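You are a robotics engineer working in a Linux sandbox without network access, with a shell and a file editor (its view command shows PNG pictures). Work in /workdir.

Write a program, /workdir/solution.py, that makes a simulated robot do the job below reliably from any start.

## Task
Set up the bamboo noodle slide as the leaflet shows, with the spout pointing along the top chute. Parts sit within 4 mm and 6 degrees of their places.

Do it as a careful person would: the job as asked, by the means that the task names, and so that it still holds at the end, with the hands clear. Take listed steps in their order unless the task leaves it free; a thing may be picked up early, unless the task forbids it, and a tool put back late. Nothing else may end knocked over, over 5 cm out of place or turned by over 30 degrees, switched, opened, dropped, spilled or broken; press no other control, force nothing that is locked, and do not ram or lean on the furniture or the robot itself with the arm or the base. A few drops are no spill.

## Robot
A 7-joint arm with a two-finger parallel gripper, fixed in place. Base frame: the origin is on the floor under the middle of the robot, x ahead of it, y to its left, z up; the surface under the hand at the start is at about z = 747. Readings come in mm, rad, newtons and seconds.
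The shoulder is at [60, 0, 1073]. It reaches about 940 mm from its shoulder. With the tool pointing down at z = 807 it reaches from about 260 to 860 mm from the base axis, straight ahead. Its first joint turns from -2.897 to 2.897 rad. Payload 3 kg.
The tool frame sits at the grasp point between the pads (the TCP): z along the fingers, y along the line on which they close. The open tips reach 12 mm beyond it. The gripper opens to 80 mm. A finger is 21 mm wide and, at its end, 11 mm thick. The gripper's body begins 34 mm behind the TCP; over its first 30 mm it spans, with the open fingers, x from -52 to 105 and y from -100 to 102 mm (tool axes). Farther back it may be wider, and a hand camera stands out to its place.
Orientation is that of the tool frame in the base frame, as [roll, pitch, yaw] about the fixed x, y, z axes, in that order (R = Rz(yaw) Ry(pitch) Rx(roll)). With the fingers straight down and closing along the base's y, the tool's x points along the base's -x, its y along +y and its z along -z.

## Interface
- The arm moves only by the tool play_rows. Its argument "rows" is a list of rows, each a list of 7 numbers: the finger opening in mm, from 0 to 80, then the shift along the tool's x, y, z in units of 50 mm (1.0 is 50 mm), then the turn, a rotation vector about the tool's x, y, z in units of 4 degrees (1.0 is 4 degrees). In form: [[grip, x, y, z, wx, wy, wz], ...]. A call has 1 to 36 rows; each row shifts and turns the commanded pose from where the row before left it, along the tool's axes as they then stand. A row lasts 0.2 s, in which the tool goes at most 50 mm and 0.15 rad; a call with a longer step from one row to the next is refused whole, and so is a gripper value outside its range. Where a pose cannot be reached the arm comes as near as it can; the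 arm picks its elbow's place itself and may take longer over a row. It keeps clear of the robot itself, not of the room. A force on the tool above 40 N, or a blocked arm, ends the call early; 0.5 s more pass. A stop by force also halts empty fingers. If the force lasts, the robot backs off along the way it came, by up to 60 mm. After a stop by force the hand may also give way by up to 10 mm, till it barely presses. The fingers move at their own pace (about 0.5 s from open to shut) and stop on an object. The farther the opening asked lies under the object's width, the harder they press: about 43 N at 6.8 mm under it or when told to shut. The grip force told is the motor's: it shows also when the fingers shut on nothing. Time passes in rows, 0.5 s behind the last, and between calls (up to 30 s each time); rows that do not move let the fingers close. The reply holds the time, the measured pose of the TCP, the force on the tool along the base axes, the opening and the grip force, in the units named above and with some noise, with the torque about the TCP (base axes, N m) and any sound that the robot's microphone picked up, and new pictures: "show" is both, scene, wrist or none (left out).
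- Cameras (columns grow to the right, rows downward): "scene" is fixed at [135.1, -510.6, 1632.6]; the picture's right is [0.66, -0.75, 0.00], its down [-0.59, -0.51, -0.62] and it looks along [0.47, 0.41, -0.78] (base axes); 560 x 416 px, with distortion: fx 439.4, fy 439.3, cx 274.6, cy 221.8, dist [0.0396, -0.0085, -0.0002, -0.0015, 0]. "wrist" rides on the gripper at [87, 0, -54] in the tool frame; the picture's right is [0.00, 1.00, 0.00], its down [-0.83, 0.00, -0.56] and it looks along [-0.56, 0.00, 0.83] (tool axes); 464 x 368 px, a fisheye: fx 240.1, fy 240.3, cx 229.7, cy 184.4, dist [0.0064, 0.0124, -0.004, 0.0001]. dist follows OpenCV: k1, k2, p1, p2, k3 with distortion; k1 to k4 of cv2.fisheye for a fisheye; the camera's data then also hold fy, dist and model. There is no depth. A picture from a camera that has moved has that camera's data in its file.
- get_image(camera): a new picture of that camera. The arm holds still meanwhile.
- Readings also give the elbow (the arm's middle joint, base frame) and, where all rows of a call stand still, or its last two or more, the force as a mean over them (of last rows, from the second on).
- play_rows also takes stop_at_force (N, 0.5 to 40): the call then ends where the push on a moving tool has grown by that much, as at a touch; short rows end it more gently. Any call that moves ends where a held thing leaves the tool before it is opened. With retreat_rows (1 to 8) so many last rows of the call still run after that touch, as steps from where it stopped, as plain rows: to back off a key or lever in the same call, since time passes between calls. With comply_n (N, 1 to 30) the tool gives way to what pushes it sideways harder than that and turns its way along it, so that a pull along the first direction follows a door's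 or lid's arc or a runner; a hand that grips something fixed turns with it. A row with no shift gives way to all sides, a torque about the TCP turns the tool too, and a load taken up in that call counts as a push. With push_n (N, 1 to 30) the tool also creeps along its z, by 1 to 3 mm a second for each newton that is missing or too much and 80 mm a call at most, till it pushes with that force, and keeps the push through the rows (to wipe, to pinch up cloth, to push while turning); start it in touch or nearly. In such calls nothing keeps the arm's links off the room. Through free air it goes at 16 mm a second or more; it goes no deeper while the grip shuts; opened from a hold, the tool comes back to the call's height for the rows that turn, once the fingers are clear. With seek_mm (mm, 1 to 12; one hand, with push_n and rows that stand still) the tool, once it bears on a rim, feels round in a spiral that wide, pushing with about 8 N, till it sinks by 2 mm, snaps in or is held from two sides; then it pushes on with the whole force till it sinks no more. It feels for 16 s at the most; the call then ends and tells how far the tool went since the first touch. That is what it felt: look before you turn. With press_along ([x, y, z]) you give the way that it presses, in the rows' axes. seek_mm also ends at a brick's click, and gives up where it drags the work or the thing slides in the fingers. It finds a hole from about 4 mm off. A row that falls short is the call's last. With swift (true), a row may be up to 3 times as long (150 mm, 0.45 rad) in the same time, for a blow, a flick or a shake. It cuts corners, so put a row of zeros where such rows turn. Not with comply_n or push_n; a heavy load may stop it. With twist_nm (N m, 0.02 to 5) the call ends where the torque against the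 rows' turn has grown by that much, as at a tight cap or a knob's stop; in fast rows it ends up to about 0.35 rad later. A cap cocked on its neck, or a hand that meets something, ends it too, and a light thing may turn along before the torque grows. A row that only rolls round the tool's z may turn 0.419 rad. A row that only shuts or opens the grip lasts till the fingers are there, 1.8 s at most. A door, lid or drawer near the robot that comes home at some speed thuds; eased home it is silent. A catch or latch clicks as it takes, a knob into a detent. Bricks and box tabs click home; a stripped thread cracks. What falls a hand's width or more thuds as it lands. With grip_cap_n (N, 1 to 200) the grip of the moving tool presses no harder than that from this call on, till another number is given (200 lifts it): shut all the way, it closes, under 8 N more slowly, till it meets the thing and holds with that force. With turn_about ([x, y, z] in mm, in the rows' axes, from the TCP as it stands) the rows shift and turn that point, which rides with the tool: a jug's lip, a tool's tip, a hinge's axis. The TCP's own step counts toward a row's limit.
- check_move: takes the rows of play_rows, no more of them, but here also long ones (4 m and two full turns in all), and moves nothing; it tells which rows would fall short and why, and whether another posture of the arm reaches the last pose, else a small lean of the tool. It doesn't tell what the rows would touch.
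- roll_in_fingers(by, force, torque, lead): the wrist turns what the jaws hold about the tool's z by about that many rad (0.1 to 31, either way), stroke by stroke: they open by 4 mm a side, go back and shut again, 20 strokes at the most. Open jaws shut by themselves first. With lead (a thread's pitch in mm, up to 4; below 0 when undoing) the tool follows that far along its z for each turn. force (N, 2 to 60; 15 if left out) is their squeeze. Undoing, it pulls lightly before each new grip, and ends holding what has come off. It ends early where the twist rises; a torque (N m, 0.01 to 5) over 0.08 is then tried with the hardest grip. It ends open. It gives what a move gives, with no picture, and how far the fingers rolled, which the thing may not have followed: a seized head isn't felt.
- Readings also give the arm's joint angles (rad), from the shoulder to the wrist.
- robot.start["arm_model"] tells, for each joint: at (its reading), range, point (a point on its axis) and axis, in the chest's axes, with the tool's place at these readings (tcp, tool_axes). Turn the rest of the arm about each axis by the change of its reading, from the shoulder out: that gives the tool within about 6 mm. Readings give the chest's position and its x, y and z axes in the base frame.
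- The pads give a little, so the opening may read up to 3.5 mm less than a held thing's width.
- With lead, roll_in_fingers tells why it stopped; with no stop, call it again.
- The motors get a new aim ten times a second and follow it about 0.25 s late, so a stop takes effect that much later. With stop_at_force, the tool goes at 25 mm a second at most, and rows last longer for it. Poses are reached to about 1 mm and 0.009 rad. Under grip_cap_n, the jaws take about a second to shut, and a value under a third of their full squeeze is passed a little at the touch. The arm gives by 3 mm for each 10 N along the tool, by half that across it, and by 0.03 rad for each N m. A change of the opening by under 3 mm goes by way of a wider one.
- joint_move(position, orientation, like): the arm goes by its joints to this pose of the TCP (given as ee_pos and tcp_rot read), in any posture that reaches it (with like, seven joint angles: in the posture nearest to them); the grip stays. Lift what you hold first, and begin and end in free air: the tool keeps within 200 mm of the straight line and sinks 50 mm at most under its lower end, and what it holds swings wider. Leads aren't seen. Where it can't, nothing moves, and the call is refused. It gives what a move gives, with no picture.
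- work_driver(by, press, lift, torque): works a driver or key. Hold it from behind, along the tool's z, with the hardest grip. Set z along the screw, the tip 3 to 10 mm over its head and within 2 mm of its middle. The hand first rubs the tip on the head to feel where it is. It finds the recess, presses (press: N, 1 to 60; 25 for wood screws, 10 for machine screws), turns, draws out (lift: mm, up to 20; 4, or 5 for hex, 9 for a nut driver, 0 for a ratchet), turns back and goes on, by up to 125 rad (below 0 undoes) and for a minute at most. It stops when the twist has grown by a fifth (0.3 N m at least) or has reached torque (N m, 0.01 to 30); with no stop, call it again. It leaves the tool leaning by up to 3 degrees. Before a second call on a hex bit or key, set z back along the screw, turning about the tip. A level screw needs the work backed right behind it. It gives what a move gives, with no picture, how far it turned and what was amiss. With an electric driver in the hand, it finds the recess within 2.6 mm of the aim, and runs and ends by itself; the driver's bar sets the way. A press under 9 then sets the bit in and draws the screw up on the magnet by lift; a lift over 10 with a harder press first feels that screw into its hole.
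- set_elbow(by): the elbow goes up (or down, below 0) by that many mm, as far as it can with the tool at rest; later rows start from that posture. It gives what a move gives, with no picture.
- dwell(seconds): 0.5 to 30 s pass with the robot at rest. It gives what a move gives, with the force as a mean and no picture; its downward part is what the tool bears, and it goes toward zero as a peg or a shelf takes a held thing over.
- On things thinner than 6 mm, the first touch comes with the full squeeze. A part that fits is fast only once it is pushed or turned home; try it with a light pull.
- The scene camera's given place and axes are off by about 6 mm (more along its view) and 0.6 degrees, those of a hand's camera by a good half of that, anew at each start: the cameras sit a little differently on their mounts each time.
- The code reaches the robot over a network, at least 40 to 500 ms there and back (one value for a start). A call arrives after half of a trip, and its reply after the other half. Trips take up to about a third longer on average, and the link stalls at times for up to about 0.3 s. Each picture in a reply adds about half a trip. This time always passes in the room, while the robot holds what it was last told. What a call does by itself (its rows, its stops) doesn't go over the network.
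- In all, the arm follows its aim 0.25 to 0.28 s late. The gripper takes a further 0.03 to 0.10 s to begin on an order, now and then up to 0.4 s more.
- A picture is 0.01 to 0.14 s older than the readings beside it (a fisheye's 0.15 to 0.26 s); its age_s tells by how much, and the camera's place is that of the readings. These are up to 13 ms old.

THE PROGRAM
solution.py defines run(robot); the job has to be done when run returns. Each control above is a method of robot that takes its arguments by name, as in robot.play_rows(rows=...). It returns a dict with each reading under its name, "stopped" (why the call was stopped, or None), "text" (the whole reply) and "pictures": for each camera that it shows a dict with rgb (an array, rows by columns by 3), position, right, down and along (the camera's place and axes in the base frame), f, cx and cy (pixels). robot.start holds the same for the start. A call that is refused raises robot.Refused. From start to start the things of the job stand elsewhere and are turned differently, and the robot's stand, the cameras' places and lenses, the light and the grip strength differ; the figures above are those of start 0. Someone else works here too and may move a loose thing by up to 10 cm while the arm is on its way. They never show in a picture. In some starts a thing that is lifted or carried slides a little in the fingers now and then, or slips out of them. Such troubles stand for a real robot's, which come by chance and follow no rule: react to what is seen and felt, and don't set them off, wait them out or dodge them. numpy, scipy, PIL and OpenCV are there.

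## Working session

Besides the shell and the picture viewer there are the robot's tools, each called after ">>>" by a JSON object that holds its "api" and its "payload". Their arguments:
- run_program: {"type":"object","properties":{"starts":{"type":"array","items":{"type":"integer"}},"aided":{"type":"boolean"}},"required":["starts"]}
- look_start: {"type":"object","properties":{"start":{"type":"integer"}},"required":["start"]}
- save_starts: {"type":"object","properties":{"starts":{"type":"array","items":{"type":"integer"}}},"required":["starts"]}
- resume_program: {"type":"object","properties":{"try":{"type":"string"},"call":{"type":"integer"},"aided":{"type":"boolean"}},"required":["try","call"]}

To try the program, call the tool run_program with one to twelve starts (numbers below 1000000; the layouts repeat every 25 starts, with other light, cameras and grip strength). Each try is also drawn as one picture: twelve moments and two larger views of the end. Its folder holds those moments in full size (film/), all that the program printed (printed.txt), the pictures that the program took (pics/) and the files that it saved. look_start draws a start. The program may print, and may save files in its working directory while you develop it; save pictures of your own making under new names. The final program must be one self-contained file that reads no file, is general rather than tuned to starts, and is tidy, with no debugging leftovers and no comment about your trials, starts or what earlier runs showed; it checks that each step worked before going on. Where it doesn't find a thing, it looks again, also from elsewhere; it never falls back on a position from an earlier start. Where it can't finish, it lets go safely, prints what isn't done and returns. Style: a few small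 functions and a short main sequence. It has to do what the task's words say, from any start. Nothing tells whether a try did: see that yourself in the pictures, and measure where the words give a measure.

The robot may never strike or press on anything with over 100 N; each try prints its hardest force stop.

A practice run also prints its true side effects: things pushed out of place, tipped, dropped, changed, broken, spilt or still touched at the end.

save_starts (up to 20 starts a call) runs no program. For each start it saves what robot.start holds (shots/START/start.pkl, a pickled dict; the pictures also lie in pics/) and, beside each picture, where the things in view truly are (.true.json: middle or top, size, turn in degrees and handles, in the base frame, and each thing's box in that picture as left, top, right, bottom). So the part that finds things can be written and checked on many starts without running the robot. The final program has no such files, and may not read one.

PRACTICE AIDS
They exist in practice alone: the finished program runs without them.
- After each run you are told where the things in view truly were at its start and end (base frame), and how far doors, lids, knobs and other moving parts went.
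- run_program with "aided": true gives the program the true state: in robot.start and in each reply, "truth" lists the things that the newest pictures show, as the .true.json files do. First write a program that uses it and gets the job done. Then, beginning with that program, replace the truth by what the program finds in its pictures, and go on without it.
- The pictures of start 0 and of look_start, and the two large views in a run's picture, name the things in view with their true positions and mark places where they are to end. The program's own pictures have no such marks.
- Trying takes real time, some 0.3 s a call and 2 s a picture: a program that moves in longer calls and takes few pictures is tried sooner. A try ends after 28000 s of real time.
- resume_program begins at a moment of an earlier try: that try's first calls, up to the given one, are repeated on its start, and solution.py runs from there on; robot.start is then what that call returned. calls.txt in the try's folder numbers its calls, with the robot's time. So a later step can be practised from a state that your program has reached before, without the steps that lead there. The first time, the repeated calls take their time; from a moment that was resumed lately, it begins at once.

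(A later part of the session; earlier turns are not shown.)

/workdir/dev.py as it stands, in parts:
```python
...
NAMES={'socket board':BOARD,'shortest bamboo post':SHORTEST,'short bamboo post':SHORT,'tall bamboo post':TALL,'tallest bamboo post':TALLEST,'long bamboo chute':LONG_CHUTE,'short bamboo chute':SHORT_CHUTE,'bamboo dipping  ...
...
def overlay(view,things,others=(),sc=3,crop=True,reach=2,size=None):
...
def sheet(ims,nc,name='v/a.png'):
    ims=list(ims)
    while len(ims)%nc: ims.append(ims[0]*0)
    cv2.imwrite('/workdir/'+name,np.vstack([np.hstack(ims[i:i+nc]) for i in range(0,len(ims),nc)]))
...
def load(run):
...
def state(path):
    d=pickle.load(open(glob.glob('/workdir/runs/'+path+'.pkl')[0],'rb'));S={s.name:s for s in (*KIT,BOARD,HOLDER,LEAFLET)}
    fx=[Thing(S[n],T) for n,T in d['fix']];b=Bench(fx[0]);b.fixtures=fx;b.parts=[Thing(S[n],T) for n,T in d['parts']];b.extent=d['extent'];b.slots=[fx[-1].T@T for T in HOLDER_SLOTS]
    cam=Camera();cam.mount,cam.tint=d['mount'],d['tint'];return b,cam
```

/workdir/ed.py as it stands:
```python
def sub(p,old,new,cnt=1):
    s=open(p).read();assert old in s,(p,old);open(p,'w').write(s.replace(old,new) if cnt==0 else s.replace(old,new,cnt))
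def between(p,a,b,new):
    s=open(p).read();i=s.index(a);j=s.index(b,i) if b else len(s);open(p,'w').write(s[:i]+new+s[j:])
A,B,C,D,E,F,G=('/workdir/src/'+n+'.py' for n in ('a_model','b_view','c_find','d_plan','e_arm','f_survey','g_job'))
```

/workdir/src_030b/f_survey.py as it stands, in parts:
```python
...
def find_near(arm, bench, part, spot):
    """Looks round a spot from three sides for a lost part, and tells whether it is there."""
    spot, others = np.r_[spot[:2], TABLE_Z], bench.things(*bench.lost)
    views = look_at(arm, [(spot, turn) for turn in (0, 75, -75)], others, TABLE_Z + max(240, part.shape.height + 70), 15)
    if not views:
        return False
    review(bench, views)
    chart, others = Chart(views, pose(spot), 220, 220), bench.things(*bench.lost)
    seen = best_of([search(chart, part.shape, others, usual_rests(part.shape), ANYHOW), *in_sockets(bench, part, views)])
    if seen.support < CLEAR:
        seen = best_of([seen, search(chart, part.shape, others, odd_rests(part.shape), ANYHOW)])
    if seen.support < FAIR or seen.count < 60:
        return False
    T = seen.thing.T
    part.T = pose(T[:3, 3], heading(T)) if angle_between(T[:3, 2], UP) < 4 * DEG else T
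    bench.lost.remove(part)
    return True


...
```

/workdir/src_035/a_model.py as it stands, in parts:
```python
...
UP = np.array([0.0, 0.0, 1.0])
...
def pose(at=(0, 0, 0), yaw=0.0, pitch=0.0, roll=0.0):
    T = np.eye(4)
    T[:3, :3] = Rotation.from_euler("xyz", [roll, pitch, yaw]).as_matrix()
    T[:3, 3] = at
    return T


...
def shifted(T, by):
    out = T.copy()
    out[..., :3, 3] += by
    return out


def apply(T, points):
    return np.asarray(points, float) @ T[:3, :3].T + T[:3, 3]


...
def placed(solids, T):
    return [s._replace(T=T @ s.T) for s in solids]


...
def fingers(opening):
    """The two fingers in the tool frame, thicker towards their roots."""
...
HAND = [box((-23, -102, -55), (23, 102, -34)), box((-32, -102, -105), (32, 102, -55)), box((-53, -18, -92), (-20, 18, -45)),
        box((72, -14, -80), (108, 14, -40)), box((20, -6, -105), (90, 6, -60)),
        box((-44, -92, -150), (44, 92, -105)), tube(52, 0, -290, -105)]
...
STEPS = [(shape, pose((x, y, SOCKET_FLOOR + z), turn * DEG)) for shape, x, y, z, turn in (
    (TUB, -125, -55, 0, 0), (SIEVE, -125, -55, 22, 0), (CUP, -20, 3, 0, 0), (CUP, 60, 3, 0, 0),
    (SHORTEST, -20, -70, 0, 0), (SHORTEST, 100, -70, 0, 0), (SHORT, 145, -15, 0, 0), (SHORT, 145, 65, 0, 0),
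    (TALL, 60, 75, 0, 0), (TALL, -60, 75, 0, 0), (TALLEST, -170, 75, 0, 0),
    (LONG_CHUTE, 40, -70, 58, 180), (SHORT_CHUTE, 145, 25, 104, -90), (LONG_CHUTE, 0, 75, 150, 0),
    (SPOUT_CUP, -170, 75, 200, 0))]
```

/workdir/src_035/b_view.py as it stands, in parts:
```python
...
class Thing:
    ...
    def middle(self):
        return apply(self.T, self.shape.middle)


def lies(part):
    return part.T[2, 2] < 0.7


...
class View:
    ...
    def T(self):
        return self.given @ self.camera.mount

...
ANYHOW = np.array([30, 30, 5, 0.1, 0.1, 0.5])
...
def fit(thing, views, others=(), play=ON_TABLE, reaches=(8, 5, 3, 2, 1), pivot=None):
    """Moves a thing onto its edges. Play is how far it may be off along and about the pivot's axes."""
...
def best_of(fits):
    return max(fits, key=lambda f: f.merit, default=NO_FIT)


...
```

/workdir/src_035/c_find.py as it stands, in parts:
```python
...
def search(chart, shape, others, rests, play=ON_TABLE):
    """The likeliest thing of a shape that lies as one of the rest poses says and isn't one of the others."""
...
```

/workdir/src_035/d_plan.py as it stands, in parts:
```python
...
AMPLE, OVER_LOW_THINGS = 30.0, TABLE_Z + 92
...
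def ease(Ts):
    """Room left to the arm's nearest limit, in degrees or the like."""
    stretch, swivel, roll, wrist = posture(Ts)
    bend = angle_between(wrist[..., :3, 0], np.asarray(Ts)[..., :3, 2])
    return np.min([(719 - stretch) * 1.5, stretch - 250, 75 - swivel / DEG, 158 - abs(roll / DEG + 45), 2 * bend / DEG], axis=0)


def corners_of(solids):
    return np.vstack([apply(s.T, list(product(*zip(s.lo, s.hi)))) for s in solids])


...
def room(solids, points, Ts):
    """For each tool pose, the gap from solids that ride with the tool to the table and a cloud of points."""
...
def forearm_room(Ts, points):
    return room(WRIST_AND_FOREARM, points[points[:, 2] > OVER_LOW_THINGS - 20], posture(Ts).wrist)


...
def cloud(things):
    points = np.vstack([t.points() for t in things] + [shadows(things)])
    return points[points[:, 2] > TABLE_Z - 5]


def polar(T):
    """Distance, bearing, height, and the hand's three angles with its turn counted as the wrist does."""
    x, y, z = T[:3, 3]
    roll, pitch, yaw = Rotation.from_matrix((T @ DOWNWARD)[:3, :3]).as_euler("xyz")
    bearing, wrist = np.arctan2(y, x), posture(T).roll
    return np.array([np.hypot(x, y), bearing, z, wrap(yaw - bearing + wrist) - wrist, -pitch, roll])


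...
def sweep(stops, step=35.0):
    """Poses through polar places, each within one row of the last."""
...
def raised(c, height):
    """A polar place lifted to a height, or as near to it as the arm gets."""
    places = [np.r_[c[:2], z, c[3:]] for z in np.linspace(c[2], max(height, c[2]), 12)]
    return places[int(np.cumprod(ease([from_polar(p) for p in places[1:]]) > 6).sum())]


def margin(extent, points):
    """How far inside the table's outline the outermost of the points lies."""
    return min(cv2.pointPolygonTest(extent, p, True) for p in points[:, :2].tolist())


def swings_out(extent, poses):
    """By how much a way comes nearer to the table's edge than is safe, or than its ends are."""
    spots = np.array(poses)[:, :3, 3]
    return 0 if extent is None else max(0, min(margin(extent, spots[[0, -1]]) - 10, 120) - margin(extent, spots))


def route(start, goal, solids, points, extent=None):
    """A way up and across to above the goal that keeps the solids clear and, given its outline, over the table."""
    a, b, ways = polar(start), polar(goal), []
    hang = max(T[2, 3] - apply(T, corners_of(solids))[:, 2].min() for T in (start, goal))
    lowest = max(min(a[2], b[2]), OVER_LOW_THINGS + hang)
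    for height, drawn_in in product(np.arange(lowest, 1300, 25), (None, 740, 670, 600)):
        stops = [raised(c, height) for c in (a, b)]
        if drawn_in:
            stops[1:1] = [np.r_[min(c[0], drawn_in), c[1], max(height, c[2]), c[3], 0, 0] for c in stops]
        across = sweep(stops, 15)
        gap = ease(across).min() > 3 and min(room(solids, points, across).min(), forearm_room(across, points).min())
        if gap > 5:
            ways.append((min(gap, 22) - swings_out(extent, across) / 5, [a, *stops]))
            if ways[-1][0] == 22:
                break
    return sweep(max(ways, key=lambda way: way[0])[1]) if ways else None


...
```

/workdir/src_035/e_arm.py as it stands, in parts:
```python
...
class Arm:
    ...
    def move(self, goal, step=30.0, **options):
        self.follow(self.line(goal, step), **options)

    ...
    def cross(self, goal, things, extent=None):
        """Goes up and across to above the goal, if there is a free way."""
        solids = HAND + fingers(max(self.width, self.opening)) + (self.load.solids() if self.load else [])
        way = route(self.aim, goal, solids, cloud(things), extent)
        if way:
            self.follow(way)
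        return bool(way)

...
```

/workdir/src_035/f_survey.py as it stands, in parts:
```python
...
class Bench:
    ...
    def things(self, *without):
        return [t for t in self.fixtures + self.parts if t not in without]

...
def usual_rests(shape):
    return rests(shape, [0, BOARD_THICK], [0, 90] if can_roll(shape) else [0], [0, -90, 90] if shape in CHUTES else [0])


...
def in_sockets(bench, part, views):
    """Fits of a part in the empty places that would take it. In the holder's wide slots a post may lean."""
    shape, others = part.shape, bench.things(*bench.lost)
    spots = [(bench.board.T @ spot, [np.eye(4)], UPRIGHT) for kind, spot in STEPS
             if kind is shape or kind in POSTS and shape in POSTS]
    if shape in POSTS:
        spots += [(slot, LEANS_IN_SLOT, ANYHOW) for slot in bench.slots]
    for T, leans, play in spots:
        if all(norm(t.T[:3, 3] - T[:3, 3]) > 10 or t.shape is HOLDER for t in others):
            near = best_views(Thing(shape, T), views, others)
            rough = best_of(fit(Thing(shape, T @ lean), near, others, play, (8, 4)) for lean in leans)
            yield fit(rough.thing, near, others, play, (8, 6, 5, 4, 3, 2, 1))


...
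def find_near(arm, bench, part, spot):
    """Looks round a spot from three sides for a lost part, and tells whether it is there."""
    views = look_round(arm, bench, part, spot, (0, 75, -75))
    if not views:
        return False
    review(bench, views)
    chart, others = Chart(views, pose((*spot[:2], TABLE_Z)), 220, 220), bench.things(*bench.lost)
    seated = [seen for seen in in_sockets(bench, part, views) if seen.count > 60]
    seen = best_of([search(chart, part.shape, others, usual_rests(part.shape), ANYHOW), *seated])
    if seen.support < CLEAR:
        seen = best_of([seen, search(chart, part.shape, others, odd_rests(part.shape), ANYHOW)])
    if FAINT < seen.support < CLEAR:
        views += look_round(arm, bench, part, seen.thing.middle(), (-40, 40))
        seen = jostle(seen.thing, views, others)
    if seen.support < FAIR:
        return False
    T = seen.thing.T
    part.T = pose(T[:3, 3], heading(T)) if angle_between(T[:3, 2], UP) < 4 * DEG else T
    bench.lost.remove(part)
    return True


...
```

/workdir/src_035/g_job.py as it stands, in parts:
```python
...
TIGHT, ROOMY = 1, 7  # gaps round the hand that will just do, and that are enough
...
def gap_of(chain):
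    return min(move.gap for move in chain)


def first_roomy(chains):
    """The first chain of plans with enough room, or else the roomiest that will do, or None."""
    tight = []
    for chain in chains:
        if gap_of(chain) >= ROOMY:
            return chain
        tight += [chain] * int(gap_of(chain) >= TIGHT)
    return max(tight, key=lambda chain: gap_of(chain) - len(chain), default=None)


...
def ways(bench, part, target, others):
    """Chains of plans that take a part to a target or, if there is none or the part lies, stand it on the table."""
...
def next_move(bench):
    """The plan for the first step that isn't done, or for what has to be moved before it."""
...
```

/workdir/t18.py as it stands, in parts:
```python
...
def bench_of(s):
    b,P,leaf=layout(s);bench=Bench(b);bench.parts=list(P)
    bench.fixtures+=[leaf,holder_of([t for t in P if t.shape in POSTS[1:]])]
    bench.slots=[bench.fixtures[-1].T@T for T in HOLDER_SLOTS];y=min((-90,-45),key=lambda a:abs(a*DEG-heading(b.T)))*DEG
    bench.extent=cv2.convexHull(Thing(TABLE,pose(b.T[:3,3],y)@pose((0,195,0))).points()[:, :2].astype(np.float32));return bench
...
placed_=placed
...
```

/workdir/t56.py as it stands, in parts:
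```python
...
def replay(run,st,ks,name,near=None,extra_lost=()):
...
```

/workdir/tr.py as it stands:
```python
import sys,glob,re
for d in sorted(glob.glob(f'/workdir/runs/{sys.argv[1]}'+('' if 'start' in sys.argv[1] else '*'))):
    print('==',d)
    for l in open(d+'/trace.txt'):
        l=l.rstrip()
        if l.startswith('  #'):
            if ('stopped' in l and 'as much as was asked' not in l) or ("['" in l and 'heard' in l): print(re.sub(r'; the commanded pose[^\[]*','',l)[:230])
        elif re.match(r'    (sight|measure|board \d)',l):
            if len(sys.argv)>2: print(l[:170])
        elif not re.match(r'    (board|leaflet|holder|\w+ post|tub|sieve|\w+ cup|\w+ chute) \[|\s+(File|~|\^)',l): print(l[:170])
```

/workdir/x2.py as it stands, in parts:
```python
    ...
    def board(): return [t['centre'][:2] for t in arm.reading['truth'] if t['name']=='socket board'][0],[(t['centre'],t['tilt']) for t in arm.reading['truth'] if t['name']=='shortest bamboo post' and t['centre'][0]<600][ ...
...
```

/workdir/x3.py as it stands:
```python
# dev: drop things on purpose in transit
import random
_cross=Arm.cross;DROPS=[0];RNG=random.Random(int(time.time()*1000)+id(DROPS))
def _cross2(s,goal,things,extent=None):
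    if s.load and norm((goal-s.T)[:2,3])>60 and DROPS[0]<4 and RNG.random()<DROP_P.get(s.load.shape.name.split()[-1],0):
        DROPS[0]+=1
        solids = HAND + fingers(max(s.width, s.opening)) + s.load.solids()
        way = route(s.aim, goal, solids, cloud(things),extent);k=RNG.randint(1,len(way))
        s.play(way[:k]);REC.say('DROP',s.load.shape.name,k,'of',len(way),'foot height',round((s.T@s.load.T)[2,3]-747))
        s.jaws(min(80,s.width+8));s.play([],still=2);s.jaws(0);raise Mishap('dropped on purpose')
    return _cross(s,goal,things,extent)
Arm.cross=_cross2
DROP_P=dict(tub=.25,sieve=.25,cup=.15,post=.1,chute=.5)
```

```bash
cd /workdir && for s in 115 116 118; do python tr.py 035_start$s | grep -v "insert True" | cut -c1-170; done
```

```text
== /workdir/runs/035_start115
SURVEY mount [ 1.7  0.5 -5.7  0.1 -0.2  0.2] [-0.1 -0.3] est-true [ 1.  -0.8 -0.7] tilt 0.0/0 yaw -0.3
CARRY #22 tub [289 -35   0] to [-125  -55    8] gap 30 pick [3. 0.] place [2. 0.] cost 0.0
DROP tub 9 of 15 foot height 93
MISHAP dropped on purpose (last fit 1.00/171)
FIND #39 tub found [58 -8 25] est-true [ 1.2  0.  -0.6] tilt 0.0/0
CARRY #39 tub [58 -8 25] to [-125  -55    8] gap 30 pick [ 7. -0.] place [ 2. -0.] cost 0.0
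CARRY #54 sieve [272 115   0] to [-125  -55   30] gap 24 pick [5. 0.] place [ 3. -0.] cost 0.0
CARRY #67 dipping cup [425  70   0] to [-20   3   8] gap 19 pick [2. 0.] place [-22.  -0.] cost 0.0
CARRY #81 dipping cup [483 -19   0] to [60  3  8] gap 24 pick [-1.  0.] place [-24.  -0.] cost 0.0
CARRY #94 shortest post [222 204   0] to [-20 -70   8] gap 18 pick [45. 12.] place [58. 12.] cost 0.6
CARRY #109 tall post [-211  189    4] to [360   0   0] gap 24 pick [145. -24.] place [  0. -24.] cost 2.5
DROP tall post 21 of 36 foot height 105
MISHAP dropped on purpose (last fit 0.83/181)
FIND #126 tall post found [274 271  12] est-true [ 1.4 -1.2 -0.4] tilt 89.4/90
CARRY #126 spout cup [376 229   0] to [440   0   0] gap 25 pick [-24.  24.] place [165.  24.] cost 2.5
CARRY #139 tall post [274 272  12] lying to [320 -40   0] gap 14 pick [-121.  -45.] place [140.  44.] cost 8.3
MISHAP no free way to the tall post (last fit 0.94/215)
FIND #146 tall post found [275 270  12] est-true [ 1.5 -1.2 -0.3] tilt 89.5/90
CARRY #146 tall post [275 270  12] lying to [320 -40   0] gap 13 pick [-121.  -42.] place [111.  48.] cost 9.8
CARRY #160 shortest post [-298  251    0] to [100 -70   8] gap 19 pick [181. -33.] place [-59. -33.] cost 4.6
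CARRY #174 short post [125 209   4] to [145 -15   8] gap 18 pick [-31.  12.] place [ 4. 12.] cost 0.6
CARRY #187 tallest post [-98 195   4] to [320 120   0] gap 30 pick [ 3. 12.] place [ 0. 12.] cost 0.6
CARRY #203 short post [-42 199   4] to [145  65   8] gap 17 pick [137. -24.] place [  2. -24.] cost 2.5
CARRY #217 tall post [320 -40   0] to [60 75  8] gap 30 pick [-0. -0.] place [ 5. -0.] cost 0.0
DROP tall post 7 of 13 foot height 167
  #225 n1  [ 614.6  250.8 1050.6] F [0.  0.  0.6] w 32.9   ['heard: thud']
MISHAP dropped on purpose (last fit 0.71/206)
FIND #234 tall post found [241  -9  13] est-true [ 0.2 -0.4 -0.7] tilt 90.2/90
CARRY #234 tall post [241  -9  13] lying to [360 -66  13] gap 11 pick [25.  0.] place [124.  -0.] cost 7.5
FIND #253 tall post found [361 -66  12] est-true [ 0.5 -0.7 -0.6] tilt 90.0/90
CARRY #253 tall post [361 -66  12] lying to [60 75  8] gap 10 pick [-56. -42.] place [126.  48.] cost 9.8
CARRY #267 tall post [ 12 202   4] to [-60  75   8] gap 18 pick [ 1. 12.] place [-15.  12.] cost 0.6
CARRY #280 tallest post [321 120   0] to [-170   75    8] gap 30 pick [ 0. -0.] place [ 6. -0.] cost 0.0
CARRY #293 long chute [-523   16    0] to [ 40 -70  66] gap 30 pick [-44.   0.] place [102.  -0.] cost 7.2
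MISHAP the long chute isn't where it was (last fit 0.09/319)
FIND #302 long chute found [-572   87   -1] est-true [ 0.8 -0.4 -0.5] tilt 0.0/0 yaw -0.5
CARRY #302 long chute [-453  111    0] to [ 40 -70  66] gap 22 pick [-35.   0.] place [-93.  -0.] cost 7.2
CARRY #317 short chute [-319   -1    0] to [145  25 112] gap 30 pick [-16.   0.] place [13. -0.] cost 0.0
DROP short chute 7 of 21 foot height 242
  #325 n1  [ 217.   648.6 1039.4] F [-0.2  0.6  0.9] w 54.1   ['heard: thud']
MISHAP dropped on purpose (last fit 1.01/171)
FIND #334 short chute found [-320    0   -1] est-true [ 0.7 -0.3 -1. ] tilt 0.0/0 yaw -0.0
CARRY #334 short chute [-320    0   -1] to [145  25 112] gap 26 pick [-15. -12.] place [ 13. -12.] cost 0.6
CARRY #348 long chute [-572   89   -1] to [  0  75 158] gap 29 pick [141. -24.] place [ 84. -24.] cost 19.7
  #355 n23  [  59.9  839.6 1006.3] F [-0.3  0.6  2.2] w 0.0  stopped in row 8: the held thing left the tool
MISHAP stopped in row 8: the held thing left the tool; the commanded pose is now the measured one (last fit 1.02/155)
FIND #362 long chute found [-537   73   25] est-true [0.7 0.2 0.6] tilt 89.7/90 yaw 0.4
CARRY #362 long chute [-537   73   25] lying to [-400   80    0] gap 7 pick [72. 40.] place [ 88. -50.] cost 2.0
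  #369 n16  [115.4 795.5 827.5] F [-0.1  0.2  1.3] w 0.0  stopped in row 1: the held thing left the tool
MISHAP stopped in row 1: the held thing left the tool; the commanded pose is now the measured one (last fit 0.86/203)
FIND #376 long chute found [-540   75   25] est-true [ 1.2 -0.2  0.2] tilt 89.7/90 yaw -0.7
CARRY #376 long chute [-540   75   25] lying to [-400   80    0] gap 7 pick [65. 40.] place [ 88. -50.] cost 6.0
CARRY #390 long chute [-400   80    0] to [  0  75 158] gap 30 pick [0. 0.] place [-94.  -0.] cost 5.0
CARRY #405 spout cup [440   2   0] to [-170   75  208] gap 30 pick [125.  -0.] place [-24.  -0.] cost 0.0
== /workdir/runs/035_start116
SURVEY mount [ 1.8  0.6 11.1  0.1 -0.   0.2] [-0.1 -0.2] est-true [-0.9 -0.9 -0.7] tilt 0.0/0 yaw 0.3
CARRY #22 tub [293  -7   0] to [-125  -55    8] gap 27 pick [-2. -0.] place [3. 0.] cost 0.0
CARRY #38 sieve [322 203   0] to [-125  -55   30] gap 24 pick [ 2. -0.] place [ 2. -0.] cost 0.0
CARRY #52 dipping cup [397 -20   0] to [-20   3   8] gap 19 pick [ 1. -0.] place [-19.  -0.] cost 0.0
CARRY #65 dipping cup [551  43   0] to [60  3  8] gap 19 pick [-4. -0.] place [-20.  -0.] cost 0.0
CARRY #78 shortest post [-63 286   0] to [-20 -70   8] gap 8 pick [ 58. -12.] place [-28. -12.] cost 3.6
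CARRY #93 tallest post [-59 171   4] to [360   0   0] gap 30 pick [-2.  0.] place [ 0. -0.] cost 0.0
  #103 n10  [ 510.8 -408.6  972.5] F [-0.4  0.3 -1.1] w 0.2 pic55 stopped in row 10: the held thing left the tool['heard: thud']
MISHAP stopped in row 10: the held thing left the tool; the commanded pose is now the measured one (last fit 0.77/227)
FIND #110 tallest post found [359  -4   0] est-true [-1.7 -1.8 -0.5] tilt 0.0/0
CARRY #110 shortest post [ 14 313   0] to [100 -70   8] gap 19 pick [-17.  -0.] place [-4. -0.] cost 0.0
CARRY #126 short post [164 174   4] to [145 -15   8] gap 29 pick [-25.  -0.] place [-1. -0.] cost 0.0
DROP short post 8 of 8 foot height 92
MISHAP dropped on purpose (last fit 0.71/153)
FIND #143 short post found [156 -22  37] est-true [-1.1  0.1 -2. ] tilt 90.1/90
CARRY #143 short post [156 -22  37] lying to [263 -71  13] gap 13 pick [-51.   0.] place [116.   0.] cost 6.8
FIND #163 short post found [261 -71  12] est-true [-0.7 -0.4 -1.2] tilt 90.4/90
CARRY #163 short post [261 -71  12] lying to [263 -71  13] gap 12 pick [-64.  -0.] place [-64.  -0.] cost 6.8
FIND #186 short post found [263 -73  13] est-true [-1.7 -0.9 -0.2] tilt 90.3/90
CARRY #186 short post [263 -73  13] lying to [145 -15   8] gap 7 pick [-56. -50.] place [130.  40.] cost 6.8
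DROP short post 41 of 46 foot height 127
  #196 n1  [ 503.5 -200.8  957.8] F [-0.1 -0.7 -0.1] w 32.9   ['heard: thud']
MISHAP dropped on purpose (last fit 0.97/130)
FIND #205 short post found [166 -10  37] est-true [-1.4  0.4 -1.3] tilt 89.2/90
CARRY #205 short post [166 -10  37] lying to [263 -71  13] gap 13 pick [-50.  -1.] place [116.  -0.] cost 6.8
FIND #224 short post found [259 -72  13] est-true [-1.1 -0.3 -0.9] tilt 90.4/90
CARRY #224 short post [259 -72  13] lying to [263 -71  13] gap 13 pick [-64.  -0.] place [-64.  -0.] cost 6.8
MISHAP the short post isn't where it was (last fit 0.26/141)
FIND #246 short post found [264 -62  13] est-true [-1.4 -1.  -0.4] tilt 90.3/90
CARRY #246 short post [264 -62  13] lying to [263 -71  13] gap 12 pick [116.   0.] place [116.  -0.] cost 6.8
FIND #267 short post found [264 -60  13] est-true [-0.5 -0.2 -0.9] tilt 90.5/90
CARRY #267 short post [264 -60  13] lying to [263 -71  13] gap 12 pick [116.   0.] place [116.  -0.] cost 6.8
FIND #287 short post found [264 -71  13] est-true [-1.2 -0.9 -0.7] tilt 90.8/90
CARRY #287 short post [264 -71  13] lying to [263 -71  13] gap 10 pick [117.   1.] place [116.  -0.] cost 6.8
FIND #306 short post found [263 -67  12] est-true [-1.1 -0.7 -0.8] tilt 90.2/90
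CARRY #306 short post [263 -67  12] lying to [263 -71  13] gap 12 pick [116.   0.] place [116.  -0.] cost 6.8
FIND #325 short post found [263 -65  13] est-true [-1.2 -1.2 -0.3] tilt 90.8/90
CARRY #325 short post [263 -65  13] lying to [263 -71  13] gap 11 pick [116.   1.] place [116.  -0.] cost 6.8
FIND #344 short post found [262 -71  13] est-true [-0.5 -0.5 -0.8] tilt 90.7/90
CARRY #344 short post [262 -71  13] lying to [263 -71  13] gap 11 pick [117.   1.] place [116.  -0.] cost 6.8
  #351 n5  [ 438.6 -325.8  903.1] F [-0.6  0.7  0.4] w 0.1   ['heard: thud']
  #352 n2  [ 438.7 -325.9  902.9] F [-0.2  0.3  0.4] w 0.1 pic179 stopped in row 2: the held thing left the tool
MISHAP stopped in row 2: the held thing left the tool; the commanded pose is now the measured one (last fit 0.73/107)
FIND #359 short post found [235 -71  13] est-true [-1.4 -0.1 -0. ] tilt 90.2/90
CARRY #359 short post [235 -71  13] lying to [263 -71  13] gap 12 pick [-66.  -0.] place [-64.  -0.] cost 10.8
  #367 n4  [ 439.  -322.6  879.3] F [0.5 0.3 0.1] w 0.2  stopped in row 4: the held thing left the tool['heard: thud']
MISHAP stopped in row 4: the held thing left the tool; the commanded pose is now the measured one (last fit 0.33/111)
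FIND #374 short post found [208 -79  14] est-true [-1.3 -0.5  0.5] tilt 90.3/90
CARRY #374 short post [208 -79  14] lying to [263 -71  13] gap 12 pick [116.   0.] place [116.  -0.] cost 10.8
FIND #395 short post found [262 -66  13] est-true [-1.  -0.6 -0.4] tilt 90.2/90
CARRY #395 short post [262 -66  13] lying to [145 -15   8] gap 7 pick [-58. -50.] place [130.  40.] cost 10.8
CARRY #411 short post [ -3 172   4] to [145  65   8] gap 16 pick [ 43. -24.] place [-13. -24.] cost 2.5
CARRY #425 tall post [-171  169    4] to [60 75  8] gap 30 pick [-1.  0.] place [-1. -0.] cost 0.0
CARRY #438 tall post [ 53 173   4] to [-60  75   8] gap 19 pick [-12.  -0.] place [17. -0.] cost 0.0
CARRY #453 tallest post [360  -5   0] to [-170   75    8] gap 30 pick [ -1. -12.] place [ -3. -12.] cost 0.6
DROP tallest post 24 of 24 foot height 117
  #461 n1  [ 602.7  119.  1048.8] F [-1.   0.4  0.1] w 32.9   ['heard: thud']
MISHAP dropped on purpose (last fit 0.76/224)
FIND #470 tallest post found [-155   78   42] est-true [-0.6 -0.  -0.9] tilt 94.9/95
CARRY #470 tallest post [-155   78   42] lying to [316 105  13] gap 17 pick [-7. -5.] place [-90.  -0.] cost 4.4
DROP tallest post 16 of 24 foot height 216
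  #479 n1  [ 670.5 -231.8  962.5] F [ 0.6 -0.4  0. ] w 32.9   ['heard: thud']
MISHAP dropped on purpose (last fit 0.42/128)
FIND #488 tallest post found [ 89 122  38] est-true [-1.4 -0.6 -0.5] tilt 93.2/93
CARRY #488 tallest post [ 89 122  38] lying to [-170   75    8] gap 10 pick [-34. -37.] place [147.  54.] cost 9.8
CARRY #505 long chute [-504   95    0] to [ 40 -70  66] gap 30 pick [146.  -0.] place [105.  -0.] cost 5.0
CARRY #520 short chute [-367   -8    0] to [145  25 112] gap 28 pick [143.  -0.] place [18. -0.] cost 0.0
CARRY #535 long chute [-271    9    0] to [  0  75 158] gap 15 pick [-22.   0.] place [-92.  -0.] cost 5.0
CARRY #549 spout cup [495 185   0] to [-170   75  208] gap 30 pick [ 6. 24.] place [117.  24.] cost 2.5
== /workdir/runs/035_start118
SURVEY mount [ 3.8 -2.9  2.4  0.1  0.6  0.1] [-0.2 -0.3] est-true [ 1.6  0.6 -0.7] tilt 0.0/0 yaw 0.0
CARRY #22 tub [ 287 -103    0] to [-125  -55    8] gap 30 pick [ 3. -0.] place [8. 0.] cost 0.0
CARRY #35 sieve [300 119   0] to [-125  -55   30] gap 24 pick [-16.  -0.] place [ 9. -0.] cost 0.0
CARRY #48 dipping cup [373  -5   0] to [-20   3   8] gap 19 pick [ 1. -0.] place [-25.  -0.] cost 0.0
CARRY #61 dipping cup [492  18   0] to [60  3  8] gap 19 pick [28. -0.] place [33. -0.] cost 0.0
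CARRY #74 tallest post [-32 180   4] to [360 -40   0] gap 30 pick [4. 0.] place [ 0. -0.] cost 0.0
CARRY #87 shortest post [ 22 269   0] to [-20 -70   8] gap 13 pick [179. -12.] place [ 24. -12.] cost 3.6
CARRY #100 tall post [-144  186    4] to [480 -80   0] gap 26 pick [5. 0.] place [-10.  -0.] cost 0.0
  #107 n27  [ 669.   173.1 1076.9] F [ 1.1 -4.2  1.1] w 0.1  stopped in row 25: the held thing left the tool['heard: thud']
MISHAP stopped in row 25: the held thing left the tool; the commanded pose is now the measured one (last fit 0.73/184)
FIND #114 tall post found [351  61  12] est-true [ 2.   0.6 -1. ] tilt 90.1/90
CARRY #114 tall post [351  61  12] lying to [480 -80   0] gap 10 pick [-71. -46.] place [130.  44.] cost 8.3
CARRY #131 shortest post [-181  248    0] to [100 -70   8] gap 19 pick [ 5. 12.] place [128.  12.] cost 0.6
CARRY #146 short post [192 168   4] to [145 -15   8] gap 22 pick [-28.  -0.] place [ 1. -0.] cost 0.0
CARRY #160 short post [ 24 177   4] to [145  65   8] gap 12 pick [ 49. -12.] place [ -0. -12.] cost 0.6
CARRY #173 tall post [ 80 174   4] to [60 75  8] gap 30 pick [2. 0.] place [ 2. -0.] cost 0.0
CARRY #187 tall post [481 -79   0] to [-60  75   8] gap 18 pick [  0. -12.] place [  2. -12.] cost 0.6
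CARRY #200 tallest post [361 -39   0] to [-170   75    8] gap 30 pick [ 0. -0.] place [ 3. -0.] cost 0.0
CARRY #215 long chute [-471   12    0] to [ 40 -70  66] gap 30 pick [101.   0.] place [97. -0.] cost 5.0
CARRY #229 short chute [-323   42    0] to [145  25 112] gap 19 pick [-33.  -0.] place [10. -0.] cost 3.0
CARRY #243 long chute [-247   80    0] to [  0  75 158] gap 13 pick [152.  -0.] place [81. -0.] cost 17.2
CARRY #257 spout cup [438  96   0] to [-170   75  208] gap 30 pick [114.   0.] place [-7. -0.] cost 0.0
```

```bash
cd /workdir && cat t66.py t65.py; ls runs/035_start116/*.pkl | xargs -n1 basename | tr '\n' ' '
```

```text
from t18 import *
for a in sys.argv[1:]:
    b,cam=state(a);t=time.time();print(a,' | '.join(dry(b,every=True)[:9]),round(time.time()-t),'s',flush=True)
from t56 import *
import dev
def truth(run,k,shape):
    return [(t['centre'],t['tilt'],t['yaw']) for t in load(run)[k][2]['truth'] if NAMES.get(t['name']) is shape]
_s=dev.search
def s2(*a,**k):
    f=_s(*a,**k);print('   search',round(f.support,2),f.count,round(f.merit),f.thing and f.thing.middle());return f
dev.search=s2
_j=dev.jostle
def j2(*a):
    t=time.time();f=_j(*a);print('   jostle',round(f.support,2),f.count,round(f.merit),f.thing and f.thing.middle(),round(time.time()-t),'s');return f
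dev.jostle=j2
ims=[]
for a in [('034_start100',268,(270,272,274),'short chute'),('034_start107',163,(165,167,169),'short post',(100,150,100)),('034_start106',164,(166,),'short post',(-311,340,13))]:
    bench,part,views=replay(*a);print(part.middle(),truth(a[0],a[2][-1],part.shape))
    ims+=[overlay(v,[part],bench.things(),size=(600,450)) for v in views]
sheet(ims,3)
lines.pkl log.pkl state104.pkl state110.pkl state126.pkl state137.pkl state143.pkl state157.pkl state163.pkl state180.pkl state186.pkl state199.pkl state205.pkl state218.pkl state22.pkl state224.pkl state240.pkl state246.pkl state261.pkl state267.pkl state281.pkl state287.pkl state300.pkl state306.pkl state319.pkl state325.pkl state338.pkl state344.pkl state353.pkl state359.pkl state368.pkl state374.pkl state38.pkl state389.pkl state395.pkl state411.pkl state425.pkl state438.pkl state453.pkl state464.pkl state470.pkl state482.pkl state488.pkl state505.pkl state52.pkl state520.pkl state535.pkl state549.pkl state65.pkl state78.pkl state93.pkl 
```

```bash
cd /workdir && sed -n 30,80p dev.py; cat t56.py; cat > t71.py <<'E'
from t18 import *
for k in (163,224,267,287,306,325,344,395):
    b,cam=state(f'035_start116/state{k}');part=[t for t in b.parts if lies(t)][0];others=b.things(part)
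    target=b.board.T@STEPS[6][1]
    out=[]
    for i,ch in enumerate(ways(b,part,target,others)):
        out.append(f"{'/'.join(f'{m.gap:.1f}' for m in ch)}")
        if gap_of(ch)>=ROOMY or i>60: break
    print(k,apply(inv(b.board.T),part.T[:3,3]),' '.join(out))
E
python t71.py
```

```text
    for t in TT:
        if t.shape is SPOUT_CUP: t.T=t.T@pose((-19,0,0))
    return TT
def layout(s):
    import tl
    TT=fixed_truth(tl.things(s%25));b=[t for t in TT if t.shape is BOARD][0]
    x,y,a=LEAF.get(s%25,(320,265,0))
    return b,[t for t in TT if t is not b],Thing(LEAFLET,b.T@pose((x,y,0),a*DEG))
def load(run):
    d=glob.glob(f'/workdir/runs/{run}*')[0];L=pickle.load(open(d+'/log.pkl','rb'))
    if not glob.glob(d+'/pics/*.png'):
        L=pickle.load(open(f'/workdir/keep/{os.path.basename(d)}.pkl','rb'))
        for _,_,r in L:
            for p in r['pictures'].values():
                if 'png' in p: p['rgb']=cv2.imdecode(p['png'],1)
        return L
    for cam in ('wrist','scene'):
        files=iter(sorted(glob.glob(f'{d}/pics/*_{cam}.png')))
        for _,_,r in L:
            if cam in r['pictures']: r['pictures'][cam]['rgb']=cv2.imread(next(files))[:,:,::-1].copy()
    return L
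def state(path):
    d=pickle.load(open(glob.glob('/workdir/runs/'+path+'.pkl')[0],'rb'));S={s.name:s for s in (*KIT,BOARD,HOLDER,LEAFLET)}
    fx=[Thing(S[n],T) for n,T in d['fix']];b=Bench(fx[0]);b.fixtures=fx;b.parts=[Thing(S[n],T) for n,T in d['parts']];b.extent=d['extent'];b.slots=[fx[-1].T@T for T in HOLDER_SLOTS]
    cam=Camera();cam.mount,cam.tint=d['mount'],d['tint'];return b,cam
# replay find_near offline: run state views name
from dev import *
def replay(run,st,ks,name,near=None,extra_lost=()):
    L=load(run);bench,cam=state(f'{run}/state{st}')
    views=[View(L[k][2],'wrist',cam) for k in ks]
    c=[t for t in bench.parts if t.shape.name==name]
    part=c[0] if near is None else min(c,key=lambda t:norm(apply(inv(bench.board.T),t.T[:3,3])-near))
    bench.lost=[part]
    import dev;calls=iter([list(views),[]]);dev.look_at=lambda *a,**k:next(calls)
    t=time.time();r=find_near(None,bench,part,part.middle())
    print(run,name,r,apply(inv(bench.board.T),part.T[:3,3]),'tilt',np.degrees(np.arccos(part.T[2,2])).round(1),'lost',[t.shape.name for t in bench.lost],round(time.time()-t,1),'s')
    f=fit(part,views,bench.things(part),LEANING,(2,1));print(f.support,f.count)
    return bench,part,views
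if __name__=='__main__':
    ims=[]
    for a in [('029_start108',170,(172,174,176),'tallest post'),('029_start106',119,(121,123,125),'short post',(-9,175,4)),('029_start112',307,(309,311,313),'short chute')]:
        bench,part,views=replay(*a)
        ims+=[overlay(v,[part],bench.things(),size=(420,330)) for v in views]
        if not bench.lost:
            t=time.time();m=next_move(bench);print('next',m.part.shape.name,m.gap,np.degrees(polar(m.pick)[3:]),apply(inv(bench.board.T),m.target[:3,3]),time.time()-t)
    sheet(ims,3)
163 [261.33 -71.1   12.28] 5.8 5.8 1.1 5.8 -99.0 5.8 5.1 5.8 5.8 5.8 5.8 5.8 5.8 -99.0 5.8 5.8 -99.0 5.8 -99.0 5.8 5.8 -99.0 2.8/12.8 -99.0 -99.0 -99.0 -99.0 -99.0 5.6/1.3 -99.0 5.1/12.6 -99.0 -99.0 -99.0 -99.0 -99.0 12.3/7.8
224 [259.26 -71.98  12.56] 5.0 5.0 1.4 5.0 -99.0 5.0 3.1 5.0 5.0 5.0 5.0 5.0 5.0 -99.0 5.0 5.0 -99.0 5.0 -99.0 5.0 5.0 -99.0 0.6/12.8 -99.0 -99.0 -99.0 -99.0 -99.0 5.4/1.3 -99.0 3.1/12.6 -99.0 -99.0 -99.0 -99.0 -99.0 12.5/7.6
267 [263.83 -60.43  12.57] 6.1 6.1 1.4 6.1 -99.0 6.1 4.9 6.1 6.1 6.1 6.1 6.1 6.1 -99.0 6.1 6.1 -99.0 6.1 -99.0 6.1 6.1 -99.0 2.5/12.8 -99.0 -99.0 -99.0 -99.0 -99.0 5.8/1.4 -99.0 4.9/12.6 -99.0 -99.0 -99.0 -99.0 -99.0 12.3/7.6
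287 [263.58 -71.    13.07] 6.6 6.6 0.9 6.6 -99.0 6.6 6.6 6.6 5.6 5.6 6.6 6.6 6.6 -99.0 5.6 5.6 -99.0 5.6 -99.0 6.6 6.6 -99.0 4.0/12.8 -99.0 -99.0 -99.0 -99.0 -99.0 -99.0 6.9/1.3 6.6/12.6 -99.0 -99.0 -99.0 -99.0 -99.0 9.7/7.8
306 [262.58 -67.34  12.42] 6.7 6.7 1.9 6.7 -99.0 6.7 5.2 6.7 6.7 6.7 6.7 6.7 6.7 -99.0 6.7 6.7 -99.0 6.7 -99.0 6.7 6.7 -99.0 2.7/12.9 -99.0 -99.0 -99.0 -99.0 -99.0 5.6/1.3 -99.0 5.2/12.6 -99.0 -99.0 -99.0 -99.0 -99.0 12.2/7.7
325 [262.95 -64.51  13.48] 6.0 6.0 1.2 6.0 -99.0 6.0 5.5 6.0 6.0 6.0 6.0 6.0 6.0 -99.0 6.0 6.0 -99.0 6.0 -99.0 6.0 6.0 -99.0 2.9/12.7 -99.0 -99.0 -99.0 -99.0 -99.0 7.5/1.4 -99.0 5.5/12.6 -99.0 -99.0 -99.0 -99.0 -99.0 10.7/7.7
344 [262.42 -71.42  12.89] 5.7 5.7 1.0 5.7 -99.0 5.7 5.3 5.7 5.7 5.7 5.7 5.7 5.7 -99.0 5.7 5.7 -99.0 5.7 -99.0 5.7 5.7 -99.0 2.9/12.8 -99.0 -99.0 -99.0 -99.0 -99.0 6.6/1.3 -99.0 5.3/12.6 -99.0 -99.0 -99.0 -99.0 11.5/7.7
395 [262.36 -66.02  12.86] 7.0
```

```bash
cd /workdir && python - <<'E'
from ed import *
sub(G,'''    """The first chain of plans with enough room, or else the roomiest that will do, or None."""
    tight = []
    for chain in chains:
        if gap_of(chain) >= ROOMY:
''','''    """The first chain of plans with enough room, or else the roomiest that will do, or None.

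    Each time that a part has been moved, less room is asked for its last move.
    """
    tight = []
    for chain in chains:
        if gap_of(chain) >= max(TIGHT, ROOMY - 1.5 * chain[-1].part.moves):
''')
sub(F,'''            yield fit(rough.thing, near, others, play, (8, 6, 5, 4, 3, 2, 1))
''','''            seen = fit(rough.thing, near, others, play, (8, 6, 5, 4, 3, 2, 1))
            if seen.count > 60 and norm((seen.thing.T - T)[:3, 3]) < 15:
                yield seen
''')
sub(F,'''    seated = [seen for seen in in_sockets(bench, part, views) if seen.count > 60]
    seen = best_of([search(chart, part.shape, others, usual_rests(part.shape), ANYHOW), *seated])
''','''    seen = best_of([search(chart, part.shape, others, usual_rests(part.shape), ANYHOW), *in_sockets(bench, part, views)])
''')
E
cat > t72.py <<'E'
from t56 import *
import dev
def truth(run,k,shape):
    return [(t['centre'],t['tilt'],t['yaw']) for t in load(run)[k][2]['truth'] if NAMES.get(t['name']) is shape]
_s=dev.search
def s2(*a,**k):
    f=_s(*a,**k);print('   search',round(f.support,2),f.count,round(f.merit),f.thing and f.thing.middle());return f
dev.search=s2
_i=dev.in_sockets
def i2(*a):
    for f in _i(*a):
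        print('   socket',round(f.support,2),f.count,round(f.merit),f.thing.T[:3,3]);yield f
dev.in_sockets=i2
ims=[]
for a in [('035_start113',117,(119,121,123),'tall post',(100,150,145)),('029_start108',170,(172,174,176),'tallest post'),('029_start106',119,(121,123,125),'short post',(-9,175,4))]:
    bench,part,views=replay(*a);print(part.middle(),truth(a[0],a[2][-1],part.shape))
    ims+=[overlay(v,[part],bench.things(),size=(500,380)) for v in views]
sheet(ims,3)
E
python t72.py
```

```text
   search 0.27 527 34 [640.38 496.37 791.26]
   socket 0.02 159 0 [411.35 294.17 755.  ]
   socket 0.03 335 0 [483.69 293.88 754.97]
   socket 0.06 537 1 [541.21 347.69 753.32]
   socket 0.04 438 1 [497.28 418.54 757.38]
   socket 0.05 378 1 [416.46 501.67 755.98]
   search 0.67 607 261 [592.   467.03 847.9 ]
035_start113 tall post True [ 87.97 179.78  19.9 ] tilt 0.0 lost [] 25.1 s
0.6640393623180239 607
[592.1  466.84 847.9 ] [([413.0, 651.0, 832.0], 0, -45.0), ([592.0, 466.0, 848.0], 0, -48.0)]Traceback (most recent call last):
  File "/workdir/t72.py", line 16, in <module>
    bench,part,views=replay(*a);print(part.middle(),truth(a[0],a[2][-1],part.shape))
                     ~~~~~~^^^^
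  File "/workdir/t56.py", line 4, in replay
    L=load(run);bench,cam=state(f'{run}/state{st}')
  File "/workdir/dev.py", line 41, in load
    L=pickle.load(open(f'/workdir/keep/{os.path.basename(d)}.pkl','rb'))
                  ~~~~^^^^^^^^^^^^^^^^^^^^^^^^^^^^^^^^^^^^^^^^^^^^^^^^^
FileNotFoundError: [Errno 2] No such file or directory: '/workdir/keep/029_start108.pkl'
```

```bash
cd /workdir && cat > t73.py <<'E'
from t18 import *
b,cam=state('035_start113/state348');m=next_move(b);part=m.part
solids=HAND+fingers(m.hold.width)+placed_(part.shape.solids,inv(m.hold.T));points=cloud(b.things(part))
start,goal=shifted(m.pick,UP*30),shifted(m.place,UP*38)
a,bb=polar(start),polar(goal)
hang = max(T[2, 3] - apply(T, corners_of(solids))[:, 2].min() for T in (start, goal))
lowest = max(min(a[2], bb[2]), OVER_LOW_THINGS + hang)
for height, drawn_in in product(np.arange(lowest, 1100, 25), (None, 740, 670, 600)):
    stops = [raised(c, height) for c in (a, bb)]
    if drawn_in:
        stops[1:1] = [np.r_[min(c[0], drawn_in), c[1], max(height, c[2]), c[3], 0, 0] for c in stops]
    across = sweep(stops, 15)
    gap = ease(across).min() > 3 and min(room(solids, points, across).min(), forearm_room(across, points).min())
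    mg=np.array([margin(b.extent,(T@inv(m.hold.T))[None,:3,3]) for T in across])
    print(round(height-747),drawn_in,round(gap,1),round(swings_out(b.extent,across)),'load margin min',mg.min().round(),'mean short',np.maximum(0,120-mg).mean().round())
E
python t73.py
```

```text
145 None -23.8 0 load margin min 92.0 mean short 2.0
145 740 -14.8 0 load margin min 92.0 mean short 4.0
145 670 -12.8 0 load margin min 80.0 mean short 13.0
145 600 8.9 0 load margin min 22.0 mean short 37.0
170 None -12.9 0 load margin min 92.0 mean short 2.0
170 740 -10.5 0 load margin min 92.0 mean short 4.0
170 670 -10.4 0 load margin min 80.0 mean short 13.0
170 600 16.7 0 load margin min 22.0 mean short 37.0
195 None -12.9 0 load margin min 92.0 mean short 2.0
195 740 -2.0 0 load margin min 92.0 mean short 4.0
195 670 -1.4 0 load margin min 80.0 mean short 13.0
195 600 28.6 0 load margin min 22.0 mean short 37.0
220 None -12.9 0 load margin min 92.0 mean short 2.0
220 740 -1.9 0 load margin min 92.0 mean short 4.0
220 670 -0.7 0 load margin min 80.0 mean short 13.0
220 600 30.0 0 load margin min 22.0 mean short 37.0
245 None -12.9 0 load margin min 92.0 mean short 2.0
245 740 -2.0 0 load margin min 92.0 mean short 4.0
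245 670 -1.6 0 load margin min 80.0 mean short 13.0
245 600 30.0 0 load margin min 22.0 mean short 37.0
270 None -3.0 0 load margin min 92.0 mean short 2.0
270 740 1.7 0 load margin min 92.0 mean short 4.0
270 670 11.7 0 load margin min 80.0 mean short 13.0
270 600 30.0 0 load margin min 22.0 mean short 37.0
295 None 22.0 0 load margin min 92.0 mean short 2.0
295 740 24.8 0 load margin min 92.0 mean short 4.0
295 670 29.6 0 load margin min 80.0 mean short 13.0
295 600 30.0 0 load margin min 22.0 mean short 37.0
320 None 30.0 0 load margin min 92.0 mean short 2.0
320 740 30.0 0 load margin min 92.0 mean short 4.0
320 670 30.0 0 load margin min 80.0 mean short 13.0
320 600 30.0 0 load margin min 22.0 mean short 37.0
345 None 30.0 0 load margin min 92.0 mean short 2.0
345 740 30.0 0 load margin min 92.0 mean short 4.0
345 670 30.0 0 load margin min 80.0 mean short 13.0
345 600 30.0 0 load margin min 22.0 mean short 37.0
```

```bash
cd /workdir && python - <<'E'
from ed import *
between(D,"def swings_out(","    a, b, ways = polar(start)",'''def swings_out(extent, load, poses):
    """By how much a way takes a load nearer to the table's edge than is safe, or than its ends are."""
    spots = np.array([apply(T, load.middle()) for T in poses])
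    return max(0, min(margin(extent, spots[[0, -1]]) - 10, 120) - margin(extent, spots))


def route(start, goal, solids, points, load=None, extent=None):
    """A way up and across to above the goal that keeps the solids clear and a load over the table."""
''')
sub(D,"ways.append((min(gap, 22) - swings_out(extent, across) / 5, [a, *stops]))","ways.append((min(gap, 22) - (swings_out(extent, load, across) / 5 if load else 0), [a, *stops]))")
sub(E,"cloud(things), extent)","cloud(things), self.load, extent)")
sub('/workdir/x3.py',"cloud(things),extent)","cloud(things),s.load,extent)")
E
grep -n "cross(" src/*.py; cat > t74.py <<'E'
# route heights and margins with the TCP or the load as the point that counts
from t18 import *
for s in map(int,sys.argv[1:]):
    b=bench_of(s);out=[]
    while None in b.placed():
        m=next_move(b);part=m.part;load=Thing(part.shape,inv(m.hold.T))
        solids=HAND+fingers(m.hold.width)+load.solids();points=cloud(b.things(part))
        rs=[route(shifted(m.pick,UP*30),shifted(m.place,UP*40),solids,points,l,b.extent) for l in (Thing(part.shape,pose(-part.shape.middle)),load)]
        d=[(round(max((T@load.T)[2,3] for T in r)-747),round(min(margin(b.extent,apply(T,load.middle())[None]) for T in r)),round(room(solids,points,r)[3:-1].min(initial=30))) for r in rs]
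        if d[0]!=d[1] or d[1][1]<70: out.append(f"{part.shape.name} {d[0]}->{d[1]}")
        part.T=m.target;part.moves+=1
    print(s,' | '.join(out),flush=True)
E
export OMP_NUM_THREADS=1
(python t74.py 0 2 4 6 8 10 12 14 16 18 20 22 24 > o1.txt 2>&1 &) ; python t74.py 1 3 5 7 9 11 13 15 17 19 21 23 > o2.txt 2>&1; sleep 25; cat o1.txt o2.txt | sort -n
```

```text
src/b_view.py:117:    across = unit(np.einsum("nij,nj->ni", slopes, np.cross(inward, rows[:, 6:9]))[:, ::-1] * [1, -1])
src/b_view.py:152:    return np.c_[follow @ R, np.cross(rows[:, :3] - T[:3, 3], follow) @ R]
src/b_view.py:162:    across = np.abs(np.cross(own[:, 3:6], own[:, 6:9])[:, 0]) < 0.5
src/d_plan.py:31:    left, frames = np.cross(out, z), np.array(Ts)
src/d_plan.py:32:    frames[..., :3, :] = np.stack([forearm, left, np.cross(forearm, left), wrist + SHOULDER], -1)
src/e_arm.py:68:    def cross(self, goal, things, extent=None):
src/f_survey.py:79:    return [arm.look(T) for T in stands if T is not None and arm.cross(T, things)]
src/g_job.py:32:    if not arm.cross(backed(move.pick, HOVER), bench.things()):
src/g_job.py:81:        if gap < 1 or not arm.cross(shifted(stand, UP * (above + 20)), others, bench.extent):
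src/g_job.py:173:            arm.cross(shifted(move.pick, UP * HOVER), bench.things(part), bench.extent)
0 long chute (167, 33, 23)->(217, 85, 26) | spout cup (248, 60, 26)->(248, 60, 26)
1 dipping cup (93, 52, 30)->(93, 52, 30)
2 
3 dipping cup (93, 51, 30)->(93, 51, 30)
4 tub (92, 69, 30)->(92, 69, 30)
5 
6 tub (92, 64, 30)->(92, 64, 30) | long chute (267, 159, 30)->(242, 126, 22)
7 tub (92, 60, 30)->(92, 60, 30) | long chute (192, 47, 28)->(267, 84, 27)
8 
9 dipping cup (93, 64, 30)->(93, 64, 30) | tallest post (96, 117, 30)->(192, 132, 29) | short post (94, 38, 25)->(119, 46, 30) | short post (94, 38, 24)->(94, 38, 24)
10 dipping cup (118, 60, 30)->(118, 60, 30) | long chute (217, 53, 30)->(242, 88, 24)
11 dipping cup (93, 68, 30)->(93, 68, 30)
12 long chute (242, 46, 30)->(242, 83, 24)
13 tub (117, 69, 30)->(117, 69, 30) | long chute (154, 16, 30)->(242, 82, 22) | long chute (242, 212, 23)->(233, 170, 23)
14 dipping cup (118, 18, 30)->(118, 18, 30)
15 long chute (267, 75, 30)->(242, 75, 22)
16 dipping cup (93, 47, 26)->(93, 47, 26)
17 dipping cup (93, 54, 30)->(93, 54, 30) | short post (125, 101, 24)->(142, 114, 24) | long chute (242, 171, 22)->(233, 152, 23)
18 tub (92, 67, 30)->(92, 67, 30) | long chute (192, 54, 26)->(242, 87, 24) | long chute (267, 223, 30)->(242, 172, 22)
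19 
20 dipping cup (93, 67, 30)->(93, 67, 30) | tallest post (96, 115, 30)->(192, 130, 27) | long chute (267, 204, 30)->(242, 153, 22)
21 dipping cup (93, 69, 30)->(93, 69, 30)
22 dipping cup (93, 59, 30)->(93, 59, 30) | spout cup (93, 68, 30)->(93, 68, 30) | dipping cup (93, 51, 30)->(93, 51, 30) | long chute (217, 54, 30)->(242, 87, 22)
23 short chute (242, 55, 29)->(242, 55, 29) | long chute (267, 199, 30)->(242, 162, 24)
24 dipping cup (93, 19, 30)->(93, 19, 30) | tall post (142, 56, 29)->(142, 56, 29) | short chute (242, 109, 22)->(267, 142, 30) | spout cup (248, 67, 26)->(248, 67, 26)
```

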